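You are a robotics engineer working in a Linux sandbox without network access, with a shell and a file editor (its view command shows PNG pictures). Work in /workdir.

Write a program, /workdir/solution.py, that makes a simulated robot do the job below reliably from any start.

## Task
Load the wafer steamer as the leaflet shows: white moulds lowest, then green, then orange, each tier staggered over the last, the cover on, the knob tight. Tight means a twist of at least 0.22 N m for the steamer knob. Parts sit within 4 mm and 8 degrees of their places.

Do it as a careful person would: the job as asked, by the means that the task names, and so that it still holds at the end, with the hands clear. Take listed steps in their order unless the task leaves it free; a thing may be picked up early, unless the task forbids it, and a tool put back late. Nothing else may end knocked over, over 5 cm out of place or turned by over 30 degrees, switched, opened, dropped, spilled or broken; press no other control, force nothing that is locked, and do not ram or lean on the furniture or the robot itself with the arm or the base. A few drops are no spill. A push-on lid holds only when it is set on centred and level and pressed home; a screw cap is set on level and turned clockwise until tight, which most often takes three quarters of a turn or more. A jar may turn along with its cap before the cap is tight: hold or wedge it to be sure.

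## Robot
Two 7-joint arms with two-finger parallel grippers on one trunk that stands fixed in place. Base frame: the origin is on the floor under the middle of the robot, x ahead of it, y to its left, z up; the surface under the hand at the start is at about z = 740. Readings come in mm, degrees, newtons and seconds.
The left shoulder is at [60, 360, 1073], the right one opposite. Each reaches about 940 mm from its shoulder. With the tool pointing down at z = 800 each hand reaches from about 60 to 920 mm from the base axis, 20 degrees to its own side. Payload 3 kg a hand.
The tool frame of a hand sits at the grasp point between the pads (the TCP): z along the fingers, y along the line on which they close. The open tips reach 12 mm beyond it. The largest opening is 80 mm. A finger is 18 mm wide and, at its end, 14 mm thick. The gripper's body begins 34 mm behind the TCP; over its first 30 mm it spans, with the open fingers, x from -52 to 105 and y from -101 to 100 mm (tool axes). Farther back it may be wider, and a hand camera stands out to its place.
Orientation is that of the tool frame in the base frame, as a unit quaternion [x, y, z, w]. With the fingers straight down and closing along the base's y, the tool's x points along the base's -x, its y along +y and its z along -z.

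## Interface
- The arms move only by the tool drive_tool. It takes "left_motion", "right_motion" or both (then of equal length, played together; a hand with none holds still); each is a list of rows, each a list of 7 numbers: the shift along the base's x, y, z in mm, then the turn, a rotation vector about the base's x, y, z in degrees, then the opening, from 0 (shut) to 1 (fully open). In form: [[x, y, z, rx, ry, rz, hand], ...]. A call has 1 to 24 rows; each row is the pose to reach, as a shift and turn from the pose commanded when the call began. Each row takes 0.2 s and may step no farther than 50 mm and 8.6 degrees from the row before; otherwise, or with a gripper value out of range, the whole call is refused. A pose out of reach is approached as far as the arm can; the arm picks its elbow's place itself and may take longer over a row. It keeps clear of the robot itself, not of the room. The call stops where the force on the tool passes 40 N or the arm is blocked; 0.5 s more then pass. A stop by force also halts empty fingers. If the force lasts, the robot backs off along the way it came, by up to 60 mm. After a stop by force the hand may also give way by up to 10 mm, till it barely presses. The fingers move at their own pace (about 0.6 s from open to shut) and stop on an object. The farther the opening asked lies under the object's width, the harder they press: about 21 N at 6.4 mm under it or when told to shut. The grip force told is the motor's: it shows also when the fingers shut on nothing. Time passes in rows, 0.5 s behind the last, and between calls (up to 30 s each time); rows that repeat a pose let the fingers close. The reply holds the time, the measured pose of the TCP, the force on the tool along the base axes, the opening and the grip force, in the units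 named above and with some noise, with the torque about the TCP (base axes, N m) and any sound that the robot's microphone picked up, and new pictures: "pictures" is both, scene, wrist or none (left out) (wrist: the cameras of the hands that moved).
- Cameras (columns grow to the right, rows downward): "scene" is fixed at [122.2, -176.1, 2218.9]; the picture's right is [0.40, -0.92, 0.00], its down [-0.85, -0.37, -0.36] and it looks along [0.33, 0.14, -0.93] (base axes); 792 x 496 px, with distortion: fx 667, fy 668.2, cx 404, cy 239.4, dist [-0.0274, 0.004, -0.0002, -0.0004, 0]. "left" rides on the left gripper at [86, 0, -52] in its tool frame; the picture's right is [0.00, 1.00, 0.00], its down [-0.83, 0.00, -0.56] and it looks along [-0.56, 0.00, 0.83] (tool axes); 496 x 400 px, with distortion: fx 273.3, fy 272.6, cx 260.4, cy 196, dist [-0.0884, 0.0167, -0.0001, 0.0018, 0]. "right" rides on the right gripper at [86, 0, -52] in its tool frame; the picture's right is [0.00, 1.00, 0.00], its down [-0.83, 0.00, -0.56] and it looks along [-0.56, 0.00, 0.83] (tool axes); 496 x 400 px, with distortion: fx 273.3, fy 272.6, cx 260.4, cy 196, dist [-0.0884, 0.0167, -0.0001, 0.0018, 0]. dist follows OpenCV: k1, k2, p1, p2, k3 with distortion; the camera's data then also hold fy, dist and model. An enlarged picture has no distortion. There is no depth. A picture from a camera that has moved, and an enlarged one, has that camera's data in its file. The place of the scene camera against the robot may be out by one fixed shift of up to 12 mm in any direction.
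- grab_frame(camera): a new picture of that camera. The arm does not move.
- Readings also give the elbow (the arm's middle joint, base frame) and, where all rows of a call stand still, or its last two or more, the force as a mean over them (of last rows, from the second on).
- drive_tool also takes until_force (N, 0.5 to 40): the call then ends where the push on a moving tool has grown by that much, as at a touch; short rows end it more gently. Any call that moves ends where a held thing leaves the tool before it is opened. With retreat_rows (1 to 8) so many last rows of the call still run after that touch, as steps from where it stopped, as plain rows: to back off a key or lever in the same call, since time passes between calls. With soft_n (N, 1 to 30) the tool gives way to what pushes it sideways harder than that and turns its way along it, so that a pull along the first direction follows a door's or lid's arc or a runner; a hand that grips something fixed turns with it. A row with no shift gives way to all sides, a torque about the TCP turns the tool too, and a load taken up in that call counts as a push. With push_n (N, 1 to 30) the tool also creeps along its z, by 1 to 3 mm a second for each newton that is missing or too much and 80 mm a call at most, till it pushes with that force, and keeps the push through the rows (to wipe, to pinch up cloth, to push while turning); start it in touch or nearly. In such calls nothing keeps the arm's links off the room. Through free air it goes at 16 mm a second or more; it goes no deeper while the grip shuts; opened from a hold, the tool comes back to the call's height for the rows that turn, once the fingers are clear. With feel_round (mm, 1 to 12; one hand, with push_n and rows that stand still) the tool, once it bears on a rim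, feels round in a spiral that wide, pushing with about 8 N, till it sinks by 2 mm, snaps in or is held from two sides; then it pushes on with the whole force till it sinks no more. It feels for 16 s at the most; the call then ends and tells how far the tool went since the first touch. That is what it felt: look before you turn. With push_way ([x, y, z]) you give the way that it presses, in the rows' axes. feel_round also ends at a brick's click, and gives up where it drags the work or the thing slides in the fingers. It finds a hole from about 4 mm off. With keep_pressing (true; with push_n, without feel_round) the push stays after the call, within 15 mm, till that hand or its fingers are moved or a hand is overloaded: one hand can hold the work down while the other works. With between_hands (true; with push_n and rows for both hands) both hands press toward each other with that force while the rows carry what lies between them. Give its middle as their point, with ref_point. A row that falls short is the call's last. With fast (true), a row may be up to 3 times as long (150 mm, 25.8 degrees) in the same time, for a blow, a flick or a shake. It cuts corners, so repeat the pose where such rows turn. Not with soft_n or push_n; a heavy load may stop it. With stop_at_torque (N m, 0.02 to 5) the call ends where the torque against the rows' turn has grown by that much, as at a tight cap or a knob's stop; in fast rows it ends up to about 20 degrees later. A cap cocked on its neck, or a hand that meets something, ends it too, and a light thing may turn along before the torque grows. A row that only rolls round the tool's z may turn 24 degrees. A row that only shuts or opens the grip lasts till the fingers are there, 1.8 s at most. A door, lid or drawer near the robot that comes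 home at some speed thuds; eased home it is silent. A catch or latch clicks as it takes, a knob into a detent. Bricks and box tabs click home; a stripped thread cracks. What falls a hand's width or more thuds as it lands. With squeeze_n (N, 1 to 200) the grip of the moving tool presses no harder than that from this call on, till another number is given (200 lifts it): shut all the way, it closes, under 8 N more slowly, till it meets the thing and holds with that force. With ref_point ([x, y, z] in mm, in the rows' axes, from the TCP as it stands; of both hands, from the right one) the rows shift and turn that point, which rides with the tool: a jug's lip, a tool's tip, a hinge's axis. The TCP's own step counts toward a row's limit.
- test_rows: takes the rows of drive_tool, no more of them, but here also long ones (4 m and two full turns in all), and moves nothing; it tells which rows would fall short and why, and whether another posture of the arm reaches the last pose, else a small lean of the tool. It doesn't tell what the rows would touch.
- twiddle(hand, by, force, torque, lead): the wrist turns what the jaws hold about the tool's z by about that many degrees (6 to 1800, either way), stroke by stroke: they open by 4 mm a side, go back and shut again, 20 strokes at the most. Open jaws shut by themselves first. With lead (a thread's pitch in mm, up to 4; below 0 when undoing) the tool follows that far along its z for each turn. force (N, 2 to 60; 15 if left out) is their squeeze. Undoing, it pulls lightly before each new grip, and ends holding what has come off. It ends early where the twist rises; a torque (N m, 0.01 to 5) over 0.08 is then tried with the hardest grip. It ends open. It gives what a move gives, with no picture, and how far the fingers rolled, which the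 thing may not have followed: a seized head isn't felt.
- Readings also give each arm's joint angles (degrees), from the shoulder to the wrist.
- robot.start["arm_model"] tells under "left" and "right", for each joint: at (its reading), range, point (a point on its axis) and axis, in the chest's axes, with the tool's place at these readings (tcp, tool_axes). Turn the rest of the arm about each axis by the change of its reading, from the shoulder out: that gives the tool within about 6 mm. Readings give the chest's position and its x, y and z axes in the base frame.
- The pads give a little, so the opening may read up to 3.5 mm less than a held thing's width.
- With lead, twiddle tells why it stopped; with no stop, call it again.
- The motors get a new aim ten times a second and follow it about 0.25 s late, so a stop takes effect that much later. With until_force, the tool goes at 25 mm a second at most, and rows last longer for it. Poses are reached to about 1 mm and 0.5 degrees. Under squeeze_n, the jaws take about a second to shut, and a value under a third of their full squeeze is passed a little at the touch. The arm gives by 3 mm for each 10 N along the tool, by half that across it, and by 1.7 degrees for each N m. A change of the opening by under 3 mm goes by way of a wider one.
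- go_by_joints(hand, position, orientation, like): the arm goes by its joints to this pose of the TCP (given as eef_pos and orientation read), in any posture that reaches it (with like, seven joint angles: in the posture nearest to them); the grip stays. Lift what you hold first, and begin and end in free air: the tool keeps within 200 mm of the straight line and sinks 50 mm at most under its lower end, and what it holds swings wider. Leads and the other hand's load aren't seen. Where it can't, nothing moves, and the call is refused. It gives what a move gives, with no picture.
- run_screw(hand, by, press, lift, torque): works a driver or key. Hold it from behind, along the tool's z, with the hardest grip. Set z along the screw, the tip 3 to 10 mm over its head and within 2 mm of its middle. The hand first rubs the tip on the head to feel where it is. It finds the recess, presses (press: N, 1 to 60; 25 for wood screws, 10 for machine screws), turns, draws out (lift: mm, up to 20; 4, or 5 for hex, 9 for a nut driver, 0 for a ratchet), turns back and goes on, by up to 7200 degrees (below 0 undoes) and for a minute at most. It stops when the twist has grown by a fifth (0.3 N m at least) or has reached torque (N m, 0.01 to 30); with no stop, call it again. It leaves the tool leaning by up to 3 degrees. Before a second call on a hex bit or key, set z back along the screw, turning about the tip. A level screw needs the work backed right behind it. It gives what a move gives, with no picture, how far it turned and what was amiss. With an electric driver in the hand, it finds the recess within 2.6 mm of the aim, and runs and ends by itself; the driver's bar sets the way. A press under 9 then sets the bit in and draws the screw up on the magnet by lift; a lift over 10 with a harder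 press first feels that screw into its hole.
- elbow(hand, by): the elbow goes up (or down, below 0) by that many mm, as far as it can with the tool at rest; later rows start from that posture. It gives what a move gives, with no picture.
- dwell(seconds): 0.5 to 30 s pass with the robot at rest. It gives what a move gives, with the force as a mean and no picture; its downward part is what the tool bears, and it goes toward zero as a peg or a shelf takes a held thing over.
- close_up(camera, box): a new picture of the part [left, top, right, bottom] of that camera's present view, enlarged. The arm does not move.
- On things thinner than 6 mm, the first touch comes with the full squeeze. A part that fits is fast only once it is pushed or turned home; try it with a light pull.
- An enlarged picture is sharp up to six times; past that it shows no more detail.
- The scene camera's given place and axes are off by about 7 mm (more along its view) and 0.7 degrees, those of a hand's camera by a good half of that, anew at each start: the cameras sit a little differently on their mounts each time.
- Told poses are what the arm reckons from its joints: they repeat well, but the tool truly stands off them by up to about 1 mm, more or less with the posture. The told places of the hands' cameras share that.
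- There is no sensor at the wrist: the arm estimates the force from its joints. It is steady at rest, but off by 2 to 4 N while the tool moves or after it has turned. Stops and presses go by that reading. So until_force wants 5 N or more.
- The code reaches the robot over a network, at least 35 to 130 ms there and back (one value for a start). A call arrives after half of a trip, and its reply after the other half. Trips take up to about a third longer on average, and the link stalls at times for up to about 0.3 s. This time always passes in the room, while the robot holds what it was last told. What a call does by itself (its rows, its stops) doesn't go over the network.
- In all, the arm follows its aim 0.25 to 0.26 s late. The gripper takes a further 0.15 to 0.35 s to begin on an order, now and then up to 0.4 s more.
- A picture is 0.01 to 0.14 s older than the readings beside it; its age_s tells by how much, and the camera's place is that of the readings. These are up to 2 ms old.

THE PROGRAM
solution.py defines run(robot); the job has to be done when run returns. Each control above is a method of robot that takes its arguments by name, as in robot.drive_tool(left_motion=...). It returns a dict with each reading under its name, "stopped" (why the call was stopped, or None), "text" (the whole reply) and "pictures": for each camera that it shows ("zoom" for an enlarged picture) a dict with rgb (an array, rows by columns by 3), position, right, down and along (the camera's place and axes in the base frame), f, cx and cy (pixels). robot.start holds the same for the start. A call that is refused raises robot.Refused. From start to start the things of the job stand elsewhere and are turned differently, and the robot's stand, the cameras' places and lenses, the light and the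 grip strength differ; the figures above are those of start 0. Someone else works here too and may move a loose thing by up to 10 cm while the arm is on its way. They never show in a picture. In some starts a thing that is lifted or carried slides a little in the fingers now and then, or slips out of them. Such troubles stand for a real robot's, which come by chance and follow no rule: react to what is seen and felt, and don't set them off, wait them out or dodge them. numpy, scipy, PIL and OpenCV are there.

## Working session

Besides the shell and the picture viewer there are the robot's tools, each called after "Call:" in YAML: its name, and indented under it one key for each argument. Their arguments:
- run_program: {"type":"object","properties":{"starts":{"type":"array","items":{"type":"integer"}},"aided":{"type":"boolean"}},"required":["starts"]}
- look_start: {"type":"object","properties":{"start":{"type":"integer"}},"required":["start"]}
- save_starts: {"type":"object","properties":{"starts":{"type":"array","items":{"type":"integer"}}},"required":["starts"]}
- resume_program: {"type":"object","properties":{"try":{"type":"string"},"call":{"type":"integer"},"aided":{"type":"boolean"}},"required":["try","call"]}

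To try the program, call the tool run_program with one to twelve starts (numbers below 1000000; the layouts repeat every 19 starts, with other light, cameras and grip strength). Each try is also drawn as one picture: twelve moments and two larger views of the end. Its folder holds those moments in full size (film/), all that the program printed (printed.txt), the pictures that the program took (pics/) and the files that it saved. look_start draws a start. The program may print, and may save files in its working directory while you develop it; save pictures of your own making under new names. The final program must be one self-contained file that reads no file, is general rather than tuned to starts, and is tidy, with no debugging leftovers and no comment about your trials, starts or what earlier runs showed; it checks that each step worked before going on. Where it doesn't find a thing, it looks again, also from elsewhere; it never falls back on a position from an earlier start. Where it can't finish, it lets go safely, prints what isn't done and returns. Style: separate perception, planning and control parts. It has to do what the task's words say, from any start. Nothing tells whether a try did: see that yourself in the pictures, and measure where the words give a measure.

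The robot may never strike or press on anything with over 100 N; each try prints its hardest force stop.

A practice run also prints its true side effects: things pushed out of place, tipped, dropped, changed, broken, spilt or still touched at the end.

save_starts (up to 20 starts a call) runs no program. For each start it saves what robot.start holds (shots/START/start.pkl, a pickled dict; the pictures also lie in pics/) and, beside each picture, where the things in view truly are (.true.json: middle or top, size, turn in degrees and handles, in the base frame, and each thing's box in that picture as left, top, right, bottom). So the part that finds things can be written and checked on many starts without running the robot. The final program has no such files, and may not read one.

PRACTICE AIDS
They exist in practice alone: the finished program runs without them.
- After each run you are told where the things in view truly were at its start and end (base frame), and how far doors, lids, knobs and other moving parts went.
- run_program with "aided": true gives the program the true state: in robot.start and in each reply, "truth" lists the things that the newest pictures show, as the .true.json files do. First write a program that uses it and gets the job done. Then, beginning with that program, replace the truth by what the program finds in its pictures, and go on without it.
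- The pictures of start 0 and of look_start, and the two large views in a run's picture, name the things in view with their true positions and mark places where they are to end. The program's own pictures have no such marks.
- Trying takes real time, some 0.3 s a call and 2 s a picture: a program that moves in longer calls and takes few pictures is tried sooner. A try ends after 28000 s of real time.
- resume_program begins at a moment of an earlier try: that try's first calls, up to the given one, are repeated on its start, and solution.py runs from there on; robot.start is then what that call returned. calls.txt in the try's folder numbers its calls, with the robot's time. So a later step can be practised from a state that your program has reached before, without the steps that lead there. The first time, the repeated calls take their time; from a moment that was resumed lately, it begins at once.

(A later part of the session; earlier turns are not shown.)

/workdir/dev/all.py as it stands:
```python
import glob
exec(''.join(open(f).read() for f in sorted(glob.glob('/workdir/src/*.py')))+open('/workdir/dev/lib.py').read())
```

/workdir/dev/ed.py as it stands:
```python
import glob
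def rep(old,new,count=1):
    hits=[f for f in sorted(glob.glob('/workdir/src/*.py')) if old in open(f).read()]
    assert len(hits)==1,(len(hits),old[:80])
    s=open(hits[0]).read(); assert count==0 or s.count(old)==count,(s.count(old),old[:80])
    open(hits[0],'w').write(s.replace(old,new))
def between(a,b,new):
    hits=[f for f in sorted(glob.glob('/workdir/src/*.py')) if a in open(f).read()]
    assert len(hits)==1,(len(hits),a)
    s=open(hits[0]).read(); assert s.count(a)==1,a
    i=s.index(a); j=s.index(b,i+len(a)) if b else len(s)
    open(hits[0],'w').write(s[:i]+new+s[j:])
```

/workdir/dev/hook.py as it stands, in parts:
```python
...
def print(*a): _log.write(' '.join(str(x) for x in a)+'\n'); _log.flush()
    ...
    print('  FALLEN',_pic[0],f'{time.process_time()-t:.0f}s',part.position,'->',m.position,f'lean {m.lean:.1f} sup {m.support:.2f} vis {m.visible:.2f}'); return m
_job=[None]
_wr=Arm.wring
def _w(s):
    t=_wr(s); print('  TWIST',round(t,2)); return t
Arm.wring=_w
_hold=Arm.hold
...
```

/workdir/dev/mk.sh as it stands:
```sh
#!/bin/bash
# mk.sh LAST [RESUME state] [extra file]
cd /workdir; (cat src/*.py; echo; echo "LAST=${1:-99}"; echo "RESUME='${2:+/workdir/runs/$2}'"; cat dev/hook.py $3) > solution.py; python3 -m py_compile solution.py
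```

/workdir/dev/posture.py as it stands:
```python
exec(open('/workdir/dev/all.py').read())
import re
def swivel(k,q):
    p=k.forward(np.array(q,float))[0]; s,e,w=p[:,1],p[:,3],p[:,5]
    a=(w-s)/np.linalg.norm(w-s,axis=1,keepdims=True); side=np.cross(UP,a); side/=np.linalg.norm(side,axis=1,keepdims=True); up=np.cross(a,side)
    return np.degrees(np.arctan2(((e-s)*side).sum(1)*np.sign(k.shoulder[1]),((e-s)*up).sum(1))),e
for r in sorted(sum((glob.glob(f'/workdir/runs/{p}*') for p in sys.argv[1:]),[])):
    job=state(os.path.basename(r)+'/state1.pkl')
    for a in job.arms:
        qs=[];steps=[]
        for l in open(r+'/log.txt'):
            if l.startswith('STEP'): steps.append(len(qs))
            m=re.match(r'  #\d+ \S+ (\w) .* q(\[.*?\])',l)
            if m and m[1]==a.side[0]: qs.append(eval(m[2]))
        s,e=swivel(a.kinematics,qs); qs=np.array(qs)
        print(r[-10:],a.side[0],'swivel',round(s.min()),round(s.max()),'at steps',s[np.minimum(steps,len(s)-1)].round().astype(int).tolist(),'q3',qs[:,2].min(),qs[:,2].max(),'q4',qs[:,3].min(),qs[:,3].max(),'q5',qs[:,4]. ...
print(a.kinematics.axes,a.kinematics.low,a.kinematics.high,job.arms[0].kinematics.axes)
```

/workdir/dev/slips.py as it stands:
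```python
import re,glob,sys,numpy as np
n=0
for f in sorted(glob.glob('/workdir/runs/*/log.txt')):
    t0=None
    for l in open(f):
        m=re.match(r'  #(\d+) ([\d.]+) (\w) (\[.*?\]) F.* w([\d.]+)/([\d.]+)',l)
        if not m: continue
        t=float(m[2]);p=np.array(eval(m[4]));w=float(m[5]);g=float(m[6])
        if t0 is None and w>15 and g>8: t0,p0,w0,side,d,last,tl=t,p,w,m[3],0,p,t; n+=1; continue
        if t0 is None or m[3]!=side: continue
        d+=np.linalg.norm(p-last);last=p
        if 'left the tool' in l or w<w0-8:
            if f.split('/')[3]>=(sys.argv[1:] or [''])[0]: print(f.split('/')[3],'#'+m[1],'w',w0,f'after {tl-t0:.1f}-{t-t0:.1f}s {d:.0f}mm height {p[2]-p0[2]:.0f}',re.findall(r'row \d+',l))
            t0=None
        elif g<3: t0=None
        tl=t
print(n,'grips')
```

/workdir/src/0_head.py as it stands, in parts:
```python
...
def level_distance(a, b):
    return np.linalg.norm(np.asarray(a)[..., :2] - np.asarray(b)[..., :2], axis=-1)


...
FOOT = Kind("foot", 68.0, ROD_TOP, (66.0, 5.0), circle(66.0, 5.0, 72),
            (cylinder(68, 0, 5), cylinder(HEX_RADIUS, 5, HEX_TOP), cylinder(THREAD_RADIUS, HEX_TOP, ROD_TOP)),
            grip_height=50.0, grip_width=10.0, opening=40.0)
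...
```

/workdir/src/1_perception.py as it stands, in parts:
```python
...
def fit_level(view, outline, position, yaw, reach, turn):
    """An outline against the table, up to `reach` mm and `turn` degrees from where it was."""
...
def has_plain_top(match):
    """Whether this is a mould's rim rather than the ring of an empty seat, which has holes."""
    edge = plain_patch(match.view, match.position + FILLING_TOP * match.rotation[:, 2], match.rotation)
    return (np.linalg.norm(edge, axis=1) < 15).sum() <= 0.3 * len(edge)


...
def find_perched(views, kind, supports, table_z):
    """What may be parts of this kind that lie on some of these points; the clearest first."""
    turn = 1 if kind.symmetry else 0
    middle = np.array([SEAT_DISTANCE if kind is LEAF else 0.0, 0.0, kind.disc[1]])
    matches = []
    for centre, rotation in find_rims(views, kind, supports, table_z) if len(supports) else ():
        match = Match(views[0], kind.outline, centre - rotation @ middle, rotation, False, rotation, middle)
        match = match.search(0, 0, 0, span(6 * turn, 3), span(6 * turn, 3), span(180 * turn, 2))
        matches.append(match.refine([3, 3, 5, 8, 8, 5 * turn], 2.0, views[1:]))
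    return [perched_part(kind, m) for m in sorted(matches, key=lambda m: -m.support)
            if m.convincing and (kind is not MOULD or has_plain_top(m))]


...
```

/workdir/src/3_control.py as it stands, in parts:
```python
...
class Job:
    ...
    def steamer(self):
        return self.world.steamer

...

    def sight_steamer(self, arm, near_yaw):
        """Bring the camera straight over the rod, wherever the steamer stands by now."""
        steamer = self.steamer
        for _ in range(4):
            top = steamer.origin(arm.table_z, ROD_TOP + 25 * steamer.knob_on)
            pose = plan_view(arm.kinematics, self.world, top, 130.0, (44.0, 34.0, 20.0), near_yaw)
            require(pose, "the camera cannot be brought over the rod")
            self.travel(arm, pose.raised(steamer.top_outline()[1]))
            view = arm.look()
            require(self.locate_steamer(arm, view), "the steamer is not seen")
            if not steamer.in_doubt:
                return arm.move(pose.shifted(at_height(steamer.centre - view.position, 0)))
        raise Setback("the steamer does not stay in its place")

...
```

```bash
cd /workdir && cat > /tmp/ed4.py <<'EOF'
import sys; sys.path.insert(0,'/workdir/dev')
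from ed import *
rep("<= 0.3 * len(edge)","< 0.2 * len(edge)")
between("        matches = []\n        for sight, reach, turn in","    def sight_steamer",'''        outermost = outline[level_distance(outline, (0, 0)) > FOOT.disc[0] - 0.5]
        steamer.in_doubt = True
        for sight, edges, reach, turn, least in ((past_moulds, outline, 8, 8, 0.65), (view, outermost, 8, 8, 0.55),
                                                 (view, outline, 8, 8, 0.5), (view, outline, 110, 30, 0.7)):
            match = fit_level(sight, edges, origin, yaw or 0.0, reach, 0 if yaw is None else turn)
            if match.convincing and match.support > least:
                steamer.in_doubt = level_distance(match.position, origin) > 8
                steamer.centre = match.position
                if yaw is not None:
                    steamer.leaf_yaws[-1] = match.yaw
                return True
        return False

''')
rep("        for _ in range(4):\n            if not sightings:","        for _ in range(5):\n            if not sightings:")
EOF
python3 /tmp/ed4.py; cat > dev/sum.sh <<'EOF'
#!/bin/bash
for d in /workdir/runs/$1*; do echo "== $(basename $d)"; grep -vE "^  (#|HOLD|FIT|MAP|CAL)|^STEP" $d/log.txt | cut -c1-${2:-150}; done
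EOF
chmod +x dev/sum.sh; python3 - <<'EOF'
s=open('/workdir/dev/hook.py').read()
s=s.replace("_job=[None]\n","""_job=[None]
_fs=filling_shift
def filling_shift(view,position):
    r=_fs(view,position); print('  FIT',_pic[0],'filling',np.round(r,2)); return r
""")
open('/workdir/dev/hook.py','w').write(s)
EOF
dev/mk.sh 99
```

```text
(no output)
```

Call:
run_program:
  starts: [19,20,21,25,26,6]
  aided: true

```text
start 19: the program ran to its end; ended at 919 s after 408 calls; force stops 0; side effects: none; picture: runs/025_start19/film.png
truly, at the start (base frame, mm): steamer foot middle [686.0, -14.0, 810.0], turned 162.0 degrees; steamer leaf middle [513.0, 178.0, 756.0], turned 170.0 degrees; white sago mould middle [540.0, -9.0, 749.0], turned 2.0 degrees; white sago mould middle [706.0, -394.0, 749.0], turned 3.0 degrees; white sago mould middle [474.0, -316.0, 749.0], turned -93.0 degrees; steamer leaf middle [724.0, 195.0, 756.0], turned -46.0 degrees; green sago mould middle [495.0, -103.0, 749.0], turned -178.0 degrees; green sago mould middle [589.0, -181.0, 749.0], turned -89.0 degrees; green sago mould middle [665.0, -494.0, 749.0], turned -113.0 degrees; steamer leaf middle [680.0, 469.0, 756.0], turned 17.0 degrees; orange sago mould middle [561.0, -287.0, 749.0], turned 53.0 degrees; orange sago mould middle [507.0, -412.0, 749.0], turned -97.0 degrees; orange sago mould middle [563.0, -552.0, 749.0], turned 130.0 degrees; drip cover middle [727.0, -209.0, 751.0], turned -92.0 degrees; steamer knob middle [463.0, -30.0, 750.0], turned 90.0 degrees; leaflet middle [972.0, 57.0, 873.0], turned -99.0 degrees
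truly, at the end (base frame, mm): steamer foot middle [725.0, -50.0, 810.0], turned 151.0 degrees; steamer leaf middle [719.0, -61.0, 774.0], turned -28.0 degrees; white sago mould middle [700.0, -7.0, 770.0], turned 10.0 degrees; white sago mould middle [776.0, -48.0, 770.0], turned -9.0 degrees; white sago mould middle [701.0, -95.0, 770.0], turned -175.0 degrees; steamer leaf middle [712.0, -50.0, 806.0], turned -89.0 degrees; green sago mould middle [675.0, -51.0, 802.0], turned -140.0 degrees; green sago mould middle [750.0, -6.0, 802.0], turned -81.0 degrees; green sago mould middle [751.0, -93.0, 802.0], turned -126.0 degrees; steamer leaf middle [719.0, -61.0, 838.0], turned -29.0 degrees; orange sago mould middle [702.0, -93.0, 834.0], turned 13.0 degrees; drip cover middle [725.0, -50.0, 859.0], turned -42.0 degrees; steamer knob middle [725.0, -50.0, 880.0], turned 45.0 degrees

start 20: the program ran to its end; ended at 832 s after 381 calls; force stops 0; side effects: none; picture: runs/025_start20/film.png
truly, at the start (base frame, mm): steamer foot middle [586.0, -61.0, 810.0], turned -100.0 degrees; steamer leaf middle [487.0, 144.0, 756.0], turned -80.0 degrees; white sago mould middle [442.0, -2.0, 749.0], turned 127.0 degrees; white sago mould middle [747.0, -454.0, 749.0], turned 69.0 degrees; white sago mould middle [438.0, -279.0, 749.0], turned -128.0 degrees; steamer leaf middle [681.0, 160.0, 756.0], turned -46.0 degrees; green sago mould middle [428.0, -191.0, 749.0], turned -81.0 degrees; green sago mould middle [539.0, -190.0, 749.0], turned -73.0 degrees; green sago mould middle [616.0, -572.0, 749.0], turned 77.0 degrees; steamer leaf middle [527.0, 416.0, 756.0], turned 155.0 degrees; orange sago mould middle [639.0, -430.0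, 749.0], turned -146.0 degrees; orange sago mould middle [536.0, -541.0, 749.0], turned 163.0 degrees; orange sago mould middle [443.0, -419.0, 749.0], turned -131.0 degrees; drip cover middle [693.0, -254.0, 751.0], turned -92.0 degrees; steamer knob middle [729.0, -94.0, 750.0], turned -130.0 degrees
truly, at the end (base frame, mm): steamer foot middle [586.0, -63.0, 810.0], turned -101.0 degrees; steamer leaf middle [582.0, -51.0, 838.0], turned -161.0 degrees; white sago mould middle [635.0, -72.0, 770.0], turned 126.0 degrees; white sago mould middle [571.0, -15.0, 770.0], turned 67.0 degrees; white sago mould middle [553.0, -100.0, 770.0], turned -139.0 degrees; steamer leaf middle [578.0, -72.0, 774.0], turned -41.0 degrees; green sago mould middle [538.0, -55.0, 802.0], turned -82.0 degrees; green sago mould middle [620.0, -24.0, 802.0], turned -83.0 degrees; green sago mould middle [604.0, -109.0, 802.0], turned 76.0 degrees; steamer leaf middle [594.0, -53.0, 806.0], turned 140.0 degrees; orange sago mould middle [553.0, -100.0, 834.0], turned -149.0 degrees; orange sago mould middle [635.0, -71.0, 834.0], turned -132.0 degrees; drip cover middle [586.0, -62.0, 859.0], turned -94.0 degrees; steamer knob middle [586.0, -63.0, 880.0], turned -92.0 degrees

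start 21: the program ran to its end; ended at 971 s after 442 calls; force stops 0; side effects: none; picture: runs/025_start21/film.png
truly, at the start (base frame, mm): steamer foot middle [605.0, 150.0, 810.0], turned -90.0 degrees; steamer leaf middle [484.0, 329.0, 756.0], turned -82.0 degrees; white sago mould middle [448.0, 106.0, 749.0], turned -115.0 degrees; white sago mould middle [679.0, -192.0, 749.0], turned 78.0 degrees; white sago mould middle [474.0, -148.0, 749.0], turned -93.0 degrees; steamer leaf middle [671.0, 346.0, 756.0], turned -45.0 degrees; green sago mould middle [499.0, -245.0, 749.0], turned 98.0 degrees; green sago mould middle [731.0, 113.0, 749.0], turned 57.0 degrees; green sago mould middle [396.0, -249.0, 749.0], turned -134.0 degrees; steamer leaf middle [607.0, 610.0, 756.0], turned -28.0 degrees; orange sago mould middle [493.0, 6.0, 749.0], turned 16.0 degrees; orange sago mould middle [746.0, -277.0, 749.0], turned -63.0 degrees; orange sago mould middle [528.0, -330.0, 749.0], turned 90.0 degrees; drip cover middle [666.0, -46.0, 751.0], turned -87.0 degrees; steamer knob middle [461.0, 200.0, 750.0], turned -129.0 degrees; leaflet middle [914.0, 146.0, 873.0], turned -98.0 degrees
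truly, at the end (base frame, mm): steamer leaf middle [594.0, 150.0, 806.0], turned -94.0 degrees; steamer leaf middle [599.0, 139.0, 774.0], turned -34.0 degrees; drip cover middle [607.0, 150.0, 859.0], turned -91.0 degrees; steamer knob middle [606.0, 149.0, 880.0], turned -158.0 degrees

start 25: the program ran to its end; ended at 891 s after 378 calls; force stops 0; side effects: none; picture: runs/025_start25/film.png
truly, at the start (base frame, mm): steamer foot middle [601.0, 40.0, 810.0], turned -109.0 degrees; steamer leaf middle [453.0, 256.0, 756.0], turned -136.0 degrees; white sago mould middle [446.0, -127.0, 749.0], turned 106.0 degrees; white sago mould middle [630.0, -303.0, 749.0], turned 30.0 degrees; white sago mould middle [532.0, -104.0, 749.0], turned 169.0 degrees; steamer leaf middle [677.0, 257.0, 756.0], turned -57.0 degrees; green sago mould middle [458.0, -2.0, 749.0], turned -16.0 degrees; green sago mould middle [472.0, -241.0, 749.0], turned 117.0 degrees; green sago mould middle [454.0, -440.0, 749.0], turned -110.0 degrees; steamer leaf middle [549.0, 473.0, 756.0], turned 178.0 degrees; orange sago mould middle [768.0, 28.0, 749.0], turned 91.0 degrees; orange sago mould middle [476.0, -354.0, 749.0], turned 115.0 degrees; orange sago mould middle [671.0, -433.0, 749.0], turned -3.0 degrees; drip cover middle [686.0, -162.0, 751.0], turned -93.0 degrees; steamer knob middle [435.0, 72.0, 750.0], turned -141.0 degrees
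truly, at the end (base frame, mm): steamer foot middle [603.0, 41.0, 810.0], turned -112.0 degrees; steamer leaf middle [592.0, 46.0, 806.0], turned -111.0 degrees; white sago mould middle [648.0, 18.0, 770.0], turned 102.0 degrees; white sago mould middle [561.0, 15.0, 770.0], turned 176.0 degrees; white sago mould middle [601.0, 93.0, 770.0], turned -134.0 degrees; steamer leaf middle [593.0, 35.0, 774.0], turned -57.0 degrees; green sago mould middle [643.0, 73.0, 802.0], turned -8.0 degrees; green sago mould middle [557.0, 59.0, 802.0], turned 115.0 degrees; green sago mould middle [611.0, -8.0, 802.0], turned -113.0 degrees; steamer leaf middle [602.0, 54.0, 838.0], turned -173.0 degrees; orange sago mould middle [564.0, 11.0, 834.0], turned 118.0 degrees; orange sago mould middle [649.0, 23.0, 834.0], turned 98.0 degrees; orange sago mould middle [597.0, 92.0, 834.0], turned -6.0 degrees; drip cover middle [603.0, 42.0, 859.0], turned -96.0 degrees; steamer knob middle [603.0, 41.0, 880.0], turned -179.0 degrees

start 26: the program ran to its end; ended at 786 s after 338 calls; force stops 0; side effects: none; picture: runs/025_start26/film.png
truly, at the start (base frame, mm): steamer foot middle [658.0, 108.0, 810.0], turned 1.0 degrees; steamer leaf middle [458.0, 314.0, 756.0], turned -90.0 degrees; white sago mould middle [449.0, 167.0, 749.0], turned -63.0 degrees; white sago mould middle [522.0, -407.0, 749.0], turned 54.0 degrees; white sago mould middle [464.0, -252.0, 749.0], turned -96.0 degrees; steamer leaf middle [671.0, 296.0, 756.0], turned -45.0 degrees; green sago mould middle [800.0, -312.0, 749.0], turned -6.0 degrees; green sago mould middle [517.0, 44.0, 749.0], turned 32.0 degrees; green sago mould middle [545.0, -113.0, 749.0], turned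 81.0 degrees; steamer leaf middle [576.0, 549.0, 756.0], turned -68.0 degrees; orange sago mould middle [449.0, -51.0, 749.0], turned -174.0 degrees; orange sago mould middle [437.0, -389.0, 749.0], turned -9.0 degrees; orange sago mould middle [579.0, -306.0, 749.0], turned -106.0 degrees; drip cover middle [717.0, -73.0, 751.0], turned -92.0 degrees; steamer knob middle [445.0, 71.0, 750.0], turned 99.0 degrees; leaflet middle [944.0, -5.0, 873.0], turned -89.0 degrees
truly, at the end (base frame, mm): steamer foot middle [658.0, 109.0, 810.0], turned -3.0 degrees; steamer leaf middle [648.0, 116.0, 806.0], turned -123.0 degrees; white sago mould middle [661.0, 159.0, 770.0], turned -7.0 degrees; white sago mould middle [613.0, 87.0, 770.0], turned -140.0 degrees; white sago mould middle [700.0, 82.0, 770.0], turned -100.0 degrees; steamer leaf middle [647.0, 104.0, 774.0], turned -63.0 degrees; green sago mould middle [616.0, 137.0, 802.0], turned -10.0 degrees; green sago mould middle [655.0, 59.0, 802.0], turned -12.0 degrees; green sago mould middle [703.0, 132.0, 802.0], turned 77.0 degrees; steamer leaf middle [647.0, 104.0, 838.0], turned -64.0 degrees; orange sago mould middle [661.0, 159.0, 834.0], turned -119.0 degrees; orange sago mould middle [699.0, 82.0, 834.0], turned -64.0 degrees; orange sago mould middle [613.0, 87.0, 834.0], turned -111.0 degrees; drip cover middle [657.0, 109.0, 859.0], turned -96.0 degrees; steamer knob middle [658.0, 109.0, 880.0], turned 61.0 degrees

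start 6: the program ran to its end; ended at 796 s after 338 calls; force stops 0; side effects: none; picture: runs/025_start6/film.png
truly, at the start (base frame, mm): steamer foot middle [601.0, 40.0, 810.0], turned -109.0 degrees; steamer leaf middle [453.0, 256.0, 756.0], turned -136.0 degrees; white sago mould middle [446.0, -127.0, 749.0], turned 106.0 degrees; white sago mould middle [630.0, -303.0, 749.0], turned 30.0 degrees; white sago mould middle [532.0, -104.0, 749.0], turned 169.0 degrees; steamer leaf middle [677.0, 257.0, 756.0], turned -57.0 degrees; green sago mould middle [458.0, -2.0, 749.0], turned -16.0 degrees; green sago mould middle [472.0, -241.0, 749.0], turned 117.0 degrees; green sago mould middle [454.0, -440.0, 749.0], turned -110.0 degrees; steamer leaf middle [549.0, 473.0, 756.0], turned 178.0 degrees; orange sago mould middle [768.0, 28.0, 749.0], turned 91.0 degrees; orange sago mould middle [476.0, -354.0, 749.0], turned 115.0 degrees; orange sago mould middle [671.0, -433.0, 749.0], turned -3.0 degrees; drip cover middle [686.0, -162.0, 751.0], turned -93.0 degrees; steamer knob middle [435.0, 72.0, 750.0], turned -141.0 degrees
truly, at the end (base frame, mm): steamer foot middle [606.0, 41.0, 810.0], turned -113.0 degrees; steamer leaf middle [594.0, 46.0, 806.0], turned -113.0 degrees; white sago mould middle [566.0, 10.0, 770.0], turned 102.0 degrees; white sago mould middle [653.0, 21.0, 770.0], turned 165.0 degrees; steamer leaf middle [596.0, 33.0, 774.0], turned -53.0 degrees; green sago mould middle [561.0, 61.0, 802.0], turned 51.0 degrees; green sago mould middle [645.0, 71.0, 802.0], turned 114.0 degrees; green sago mould middle [612.0, -9.0, 802.0], turned -113.0 degrees; steamer leaf middle [604.0, 53.0, 838.0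], turned -172.0 degrees; orange sago mould middle [567.0, 9.0, 834.0], turned 118.0 degrees; orange sago mould middle [651.0, 22.0, 834.0], turned 102.0 degrees; orange sago mould middle [600.0, 91.0, 834.0], turned -6.0 degrees; drip cover middle [606.0, 41.0, 859.0], turned -96.0 degrees; steamer knob middle [606.0, 41.0, 880.0], turned -178.0 degrees
```

```bash
cd /workdir && dev/sum.sh 025 && python3 dev/slips.py 025 && python3 dev/posture.py 025
```

```text
== 025_start19
orange mould 3: the mould left the fingers
  PERCHED 86 mould 0s [] explained 0
orange mould 3: the mould left the fingers
  PERCHED 90 mould 8s [('orange', [711.0, -89.0, 840.0], [33.0, -7.0]), ('orange', [698.0, -109.0, 849.0], [5.0, 15.0]), ('orange', [699.0, -108.0, 84
  FALLEN 92 1s [711.26 -88.53 839.89] -> [709.53 -96.64 826.07] lean 0.2 sup 0.93 vis 1.00
  FALLEN 94 1s [ 697.99 -109.33  849.35] -> [ 702.01 -107.21  843.03] lean 9.2 sup 0.18 vis 1.00
  TWIST 0.26
  TWIST 0.37
  TWIST 0.32
END after call 407 real 1320
== 025_start20
white mould 2: the fingers missed the mould
  TWIST 0.22
  TWIST 0.24
  TWIST 0.39
  TWIST 0.25
  TWIST 0.34
END after call 379 real 1198
== 025_start21
orange mould 1: the mould left the fingers
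  PERCHED 74 mould 5s [('orange', [700.0, -141.0, 741.0], [9.0, 4.0]), ('orange', [699.0, -140.0, 743.0], [8.0, 2.0]), ('orange', [700.0, -142.0, 734.
  FALLEN 76 1s [ 699.86 -140.56  741.13] -> [ 698.58 -141.05  743.72] lean 6.7 sup 0.86 vis 1.00
orange mould 2: the mould left the fingers
  PERCHED 86 mould 5s [('orange', [540.0, -321.0, 762.0], [-4.0, -11.0]), ('orange', [530.0, -336.0, 756.0], [-30.0, 5.0])] explained 13
  FALLEN 88 1s [ 540.08 -320.95  761.84] -> [ 538.88 -328.92  759.59] lean 30.2 sup 0.16 vis 1.00
orange mould 2: the mould left the fingers
  PERCHED 92 mould 5s [('orange', [566.0, -55.0, 743.0], [1.0, -15.0]), ('orange', [561.0, -54.0, 741.0], [11.0, -2.0]), ('orange', [564.0, -56.0, 746
  FALLEN 94 1s [565.85 -55.03 743.11] -> [563.32 -55.99 744.42] lean 6.9 sup 0.99 vis 1.00
knob: the knob is no longer where it was
  TWIST 0.28
  TWIST 0.46
END after call 441 real 1323
== 025_start25
white mould 1: the mould left the fingers
  PERCHED 30 mould 8s [('white', [582.0, -53.0, 739.0], [0.0, 2.0]), ('white', [580.0, -51.0, 743.0], [13.0, 17.0]), ('white', [578.0, -50.0, 733.0], 
  FALLEN 32 1s [581.83 -52.98 739.42] -> [582.51 -53.23 739.08] lean 1.1 sup 0.88 vis 1.00
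  FALLEN 34 1s [ 459.25 -119.79  754.93] -> [ 444.44 -122.24  745.17] lean 23.8 sup 0.41 vis 1.00
orange mould 3: the mould left the fingers
  PERCHED 89 mould 0s [] explained 0
  TWIST 0.28
  TWIST 0.49
END after call 377 real 1255
== 025_start26
  TWIST 0.2
  TWIST 0.48
END after call 337 real 1094
== 025_start6
  TWIST 0.33
  TWIST 0.36
END after call 337 real 1076
025_start19 #284 w 51.2 after 0.0-2.6s 45mm height 45 ['row 6']
025_start19 #299 w 51.2 after 2.6-6.9s 368mm height 122 ['row 16']
025_start21 #236 w 51.1 after 2.6-6.2s 320mm height 52 ['row 13']
025_start21 #284 w 51.1 after 0.0-2.9s 45mm height 45 ['row 6']
025_start21 #305 w 51.1 after 2.6-5.9s 267mm height 87 ['row 11']
025_start25 #71 w 51.1 after 2.7-5.8s 228mm height 164 ['row 10']
025_start25 #288 w 51.5 after 0.0-2.7s 45mm height 45 ['row 6']
332 grips
25_start19 l swivel -3 30 at steps [2, 0, 11, 11, 11, 11, 11, 8, 20, -2, 19, -1, -1, -1, -1, -1, -1] q3 -13 43 q4 65 154 q5 -69 48
25_start19 r swivel -8 22 at steps [6, 10, 6, -1, 8, 0, 2, -5, -5, -5, 2, -2, 2, 0, 1, 5, -1] q3 -15 33 q4 49 154 q5 -69 40
25_start20 l swivel -3 21 at steps [2, 1, 11, 7, 1, 20, 7, -2, 18, -1, -1, -1, -1, -1, -1, -1, -1] q3 -15 35 q4 59 154 q5 -61 42
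25_start20 r swivel -9 33 at steps [4, 15, -8, 4, 4, 1, -5, -5, -5, -5, 6, 15, 11, 8, 4, 3, 4] q3 -17 56 q4 75 154 q5 -105 35
25_start21 l swivel -23 27 at steps [1, -3, -14, -9, 7, 6, 6, 6, 26, 20, 4, 0, 5, 5, 5, 5, 8] q3 -40 48 q4 68 154 q5 -74 44
25_start21 r swivel -4 25 at steps [7, 10, 10, 10, 10, 5, 7, 0, 9, 9, 9, 9, 11, 12, 3, 0, 0] q3 -12 39 q4 55 154 q5 -81 36
25_start25 l swivel -12 17 at steps [1, -4, -4, 1, 3, 12, 12, 12, 12, 0, 10, 1, 17, 0, 0, 0, 0] q3 -20 24 q4 64 157 q5 -64 37
25_start25 r swivel -10 21 at steps [7, 3, 3, 3, 3, -3, 3, 5, 2, -2, 2, 2, 3, -2, 1, 4, -1] q3 -18 33 q4 59 156 q5 -68 53
25_start26 l swivel -17 30 at steps [2, -10, -13, -8, -5, 6, 7, 7, 1, 7, 7, 15, -3, -3, -3, -3, -3] q3 -35 48 q4 69 157 q5 -72 44
25_start26 r swivel -17 23 at steps [8, 1, 1, 1, 1, 1, 10, 0, 15, 1, 4, 0, 0, -1, -13, -6, -7] q3 -27 35 q4 65 154 q5 -83 31
025_start6 l swivel -14 17 at steps [2, -5, -5, -1, 4, 3, -6, -13, 8, 10, 10, 1, 17, 0, 0, 0, 0] q3 -43 23 q4 64 158 q5 -63 38
025_start6 r swivel -17 10 at steps [7, -2, -2, -2, -2, 2, 4, 4, 4, -3, 2, 1, 3, -3, -13, -10, -6] q3 -36 19 q4 58 156 q5 -64 43
[[ 0.    0.    1.  ]
 [-0.09  1.    0.  ]
 [ 0.    0.    1.  ]
 [-0.12  0.99  0.  ]
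 [ 0.77  0.09 -0.63]
 [-0.12  0.99  0.  ]
 [-0.   -0.   -1.  ]] [-152.  -87. -152.   42. -115.   14. -197.] [152.  87. 152. 162. 115. 167. 107.] [[ 0.    0.   -1.  ]
 [ 0.18  0.98  0.  ]
 [ 0.   -0.   -1.  ]
 [ 0.28  0.96  0.  ]
 [-0.83  0.24  0.51]
 [ 0.28  0.96 -0.  ]
 [ 0.    0.    1.  ]]
```

```bash
cd /workdir && wc -l src/*.py && cat dev/mk.sh && cat dev/sum.sh && ls runs | tail -20
```

```text
  234 src/0_head.py
  527 src/1_perception.py
  470 src/2_planning.py
  707 src/3_control.py
 1938 total
#!/bin/bash
# mk.sh LAST [RESUME state] [extra file]
cd /workdir; (cat src/*.py; echo; echo "LAST=${1:-99}"; echo "RESUME='${2:+/workdir/runs/$2}'"; cat dev/hook.py $3) > solution.py; python3 -m py_compile solution.py
#!/bin/bash
for d in /workdir/runs/$1*; do echo "== $(basename $d)"; grep -vE "^  (#|HOLD|FIT|MAP|CAL)|^STEP" $d/log.txt | cut -c1-${2:-150}; done
019_start1
019_start2
019_start3
019_start4
019_start5
019_start6
020_start1
021_start4
022_start4
023_start2
023_start6
023_start7
023_start8
024_start7
025_start19
025_start20
025_start21
025_start25
025_start26
025_start6
```

```bash
cd /workdir && cat src/0_head.py
```

```text
"""Load the wafer steamer: three staggered tiers of moulds, the cover, the knob.

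Lengths are in mm, angles in degrees, forces in N. A part's own frame has its origin
in the middle of its underside, with z up.
"""
import contextlib
import copy
import itertools
from dataclasses import dataclass, field, replace

import cv2
import numpy as np
from scipy import ndimage
from scipy.optimize import least_squares
from scipy.spatial.transform import Rotation

# =====================================================================================
# Geometry of the parts and of the hand
# =====================================================================================

NOMINAL_TABLE_Z = 740.0
TIER_COLOURS = ("white", "green", "orange")
UP = np.array([0.0, 0.0, 1.0])

COLLAR_TOP, HEX_TOP, ROD_TOP = 18.0, 110.0, 140.0
HEX_RADIUS, THREAD_RADIUS, TIP_RADIUS, THREAD_PITCH = 5.75, 4.0, 3.0, 1.25
SEAT_DISTANCE, LOBE_RADIUS, PLATE_TOP, SEAT_RING_TOP = 50.0, 33.0, 3.0, 7.0
TIER_HEIGHT, HUB_RADIUS, BORE_RADIUS = 32.0, 12.0, 6.1
COVER_SEAT, KNOB_SEAT, KNOB_START = 108.0, 130.0, 137.5     # heights of their undersides
FILLING_RADIUS, FILLING_TOP = 22.8, 17.3
TIGHT_TWIST = 0.22                                          # N m


def about_z(angle):
    return Rotation.from_rotvec(np.multiply.outer(angle, UP), degrees=True).as_matrix()


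def about_y(angle):
    return Rotation.from_rotvec(np.multiply.outer(angle, [0.0, 1.0, 0.0]), degrees=True).as_matrix()


def heading(angle):
    """Level unit vector(s) at this angle from the x axis."""
    angle = np.radians(angle)
    return np.stack([np.cos(angle), np.sin(angle), np.zeros_like(angle)], axis=-1)


def bearing(vector):
    return float(np.degrees(np.arctan2(vector[1], vector[0])))


def wrap(angle, period=360.0):
    return (angle + period / 2) % period - period / 2


def level_distance(a, b):
    return np.linalg.norm(np.asarray(a)[..., :2] - np.asarray(b)[..., :2], axis=-1)


def at_height(point, z):
    return np.array([point[0], point[1], z], float)


def circle(radius, z, count=48, centre=(0, 0, 0), arc=(0, 360), hole=False):
    """An outline: rows of a point and of the direction that leads off the material."""
    out = heading(arc[0] + (np.arange(count) + 0.5) * (arc[1] - arc[0]) / count)
    return np.hstack([centre + radius * out + z * UP, -out if hole else out])


def hexagon(radius, z, hole=False):
    """Outline of a hexagon with a corner on the x axis."""
    side = np.repeat(np.arange(6) * 60.0, 6)
    share = np.tile(np.linspace(0.1, 0.9, 6), 6)[:, None]
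    points = radius * ((1 - share) * heading(side) + share * heading(side + 60)) + z * UP
    return np.hstack([points, heading(side + (210 if hole else 30))])


def knob_outline(z):
    angle = np.arange(0.0, 360.0, 5.0)
    radius = 16.8 + 1.2 * np.cos(np.radians(6 * angle))
    lean = np.degrees(np.arctan2(7.2 * np.sin(np.radians(6 * angle)), radius))
    return np.hstack([radius[:, None] * heading(angle) + z * UP, heading(angle + lean)])


def lobe_outline(angle, filled=False):
    centre = SEAT_DISTANCE * heading(angle)
    if filled:
        return circle(LOBE_RADIUS, PLATE_TOP, 28, centre, (angle - 82, angle + 82))
    holes = [circle(2.8, PLATE_TOP, 8, centre + 14 * heading(angle + 30 + 60 * k), hole=True) for k in range(6)]
    return np.vstack([circle(LOBE_RADIUS, PLATE_TOP, 40, centre, (angle - 130, angle + 130)), *holes])


def cylinder(radius, bottom, top, centre=(0, 0, 0)):
    """Points on the side and the top of an upright cylinder."""
    step = min(radius, 10.0)
    rings = [(radius, z) for z in np.arange(top, bottom - 0.1, -step)] + [(radius, bottom)]
    rings += [(r, top) for r in np.arange(radius - 14, 0, -14)]
    return np.vstack([circle(r, z, max(8, int(0.7 * r)), centre)[:, :3] for r, z in rings])


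@dataclass(frozen=True, eq=False)
class Kind:
    """The shape of one kind of part, and where the pads take it."""
    name: str
    radius: float
    height: float
    disc: tuple             # radius and height of the circle by which it is spotted
    outline: np.ndarray     # edges that stand out against the table
    solids: tuple
    symmetry: float = 0.0   # the turn that leaves it the same; 0 if it is round
    grip_height: float = 0.0
    grip_width: float = 0.0
    opening: float = 0.0


LOBES = (0.0, 120.0, 240.0)
FOOT = Kind("foot", 68.0, ROD_TOP, (66.0, 5.0), circle(66.0, 5.0, 72),
            (cylinder(68, 0, 5), cylinder(HEX_RADIUS, 5, HEX_TOP), cylinder(THREAD_RADIUS, HEX_TOP, ROD_TOP)),
            grip_height=50.0, grip_width=10.0, opening=40.0)
LEAF = Kind("leaf", 83.0, TIER_HEIGHT, (LOBE_RADIUS, PLATE_TOP),
            np.vstack([lobe_outline(a) for a in LOBES] + [hexagon(BORE_RADIUS, TIER_HEIGHT, hole=True)]),
            (cylinder(HUB_RADIUS, 0, TIER_HEIGHT),
             *(cylinder(LOBE_RADIUS, 0, SEAT_RING_TOP, SEAT_DISTANCE * heading(a)) for a in LOBES)),
            symmetry=120.0, grip_height=23.5, grip_width=24.0, opening=46.0)
MOULD = Kind("mould", 26.5, 18.0, (26.5, 18.0), circle(26.5, 18.0), (cylinder(26.5, 0, 18),),
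             grip_height=16.0, grip_width=53.0, opening=68.0)
COVER = Kind("cover", 86.0, 22.0, (85.0, 3.5),
             np.vstack([circle(85.0, 3.5, 72), circle(4.5, 21.3, 16, hole=True)]),
             (cylinder(86, 0, 4), cylinder(55, 4, 7), cylinder(13, 7, 22)),
             grip_height=20.0, grip_width=26.0, opening=48.0)
KNOB = Kind("knob", 18.0, 20.0, (16.8, 20.0), knob_outline(20.0), (cylinder(18, 0, 20),),
            symmetry=60.0, grip_height=13.0, grip_width=32.0, opening=52.0)

PAD_CENTRE = np.array([0.0, 0.0, 3.0])
CAMERA_MOUNT = np.array([86.0, 0.0, -52.0])
CAMERA_AXIS = np.array([-0.562, 0.0, 0.827])
FULL_OPENING = 80.0

# Boxes in the tool frame, each as its x, y and z range.
HAND_BOXES = np.array([
    [(-21, 21), (-104, 104), (-130, -34)],      # body
    [(-26, 26), (-60, 60), (-112, -62)],
    [(-32, 32), (-32, 32), (-112, -88)],        # flange
    [(-52, -20), (-26, 26), (-84, -44)],        # box on the back
    [(28, 58), (-6, 6), (-100, -76)],           # camera bar
    [(58, 85), (-6, 6), (-88, -66)],
    [(76, 113), (-14, 14), (-82, -46)],         # camera
    [(-45, 45), (-45, 45), (-260, -110)],       # wrist
    [(0, 85), (0, 90), (-160, -110)],
], float)


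def finger_boxes(opening):
    half = opening / 2
    return np.array([box for sign in (-1, 1) for box in (
        [(-9, 9), sorted((sign * half, sign * (half + 14))), (-8, 12)],
        [(-11, 11), sorted((sign * (half + 6), sign * (half + 27))), (-36, -8)])], float)


@dataclass(eq=False)
class Part:
    """A part and where it was seen."""
    kind: Kind
    position: np.ndarray
    yaw: float = 0.0
    tints: list = field(default_factory=list)
    lean: tuple = (0.0, 0.0, 0.0)       # a rotation vector, for a part that has fallen onto something

    @property
    def perched(self):
        return any(self.lean)

    @property
    def rotation(self):
        return Rotation.from_rotvec(self.lean, degrees=True).as_matrix() @ about_z(self.yaw)

    @property
    def colour(self):
        return colour_name(self.tints) if self.tints else None

    @property
    def top(self):
        return self.position + self.kind.height * self.rotation[:, 2]

    @property
    def upright_position(self):
        """Where the part would stand if it were swung upright about its grip."""
        return self.position + self.kind.grip_height * (self.rotation[:, 2] - UP)

    @property
    def lobes(self):
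        return self.position + SEAT_DISTANCE * heading(self.yaw + np.array(LOBES))

    @property
    def solids(self):
        return [self.position + solid @ self.rotation.T for solid in self.kind.solids]

    def is_at(self, position, yaw=None):
        turn = 0.0 if yaw is None else wrap(self.yaw - yaw, self.kind.symmetry)
        return (level_distance(self.position, position) < 3 and abs(self.position[2] - position[2]) < 3
                and np.linalg.norm(self.lean) < 4 and abs(turn) < 8)


@dataclass(frozen=True, eq=False)
class ToolPose:
    """A pose of the tool with the closing line level.

    At yaw 0 the camera is on the robot's side; the yaw is not wrapped, so that it tells
    which way round the wrist has turned. A positive tilt raises the camera's side.
    """
    position: np.ndarray
    yaw: float = 0.0
    tilt: float = 0.0

    @property
    def rotation(self):
        return tool_rotation(self.yaw, self.tilt)

    def shifted(self, by):
        return replace(self, position=self.position + by)

    def raised(self, by):
        return self.shifted(by * UP)


def tool_rotation(yaw, tilt):
    return about_z(yaw) @ about_y(tilt) @ np.diag([-1.0, 1.0, -1.0])


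def pose_with(tool_point, at, yaw, tilt):
    """The pose that brings a point of the tool frame to a place."""
    return ToolPose(at - tool_rotation(yaw, tilt) @ tool_point, yaw, tilt)
```

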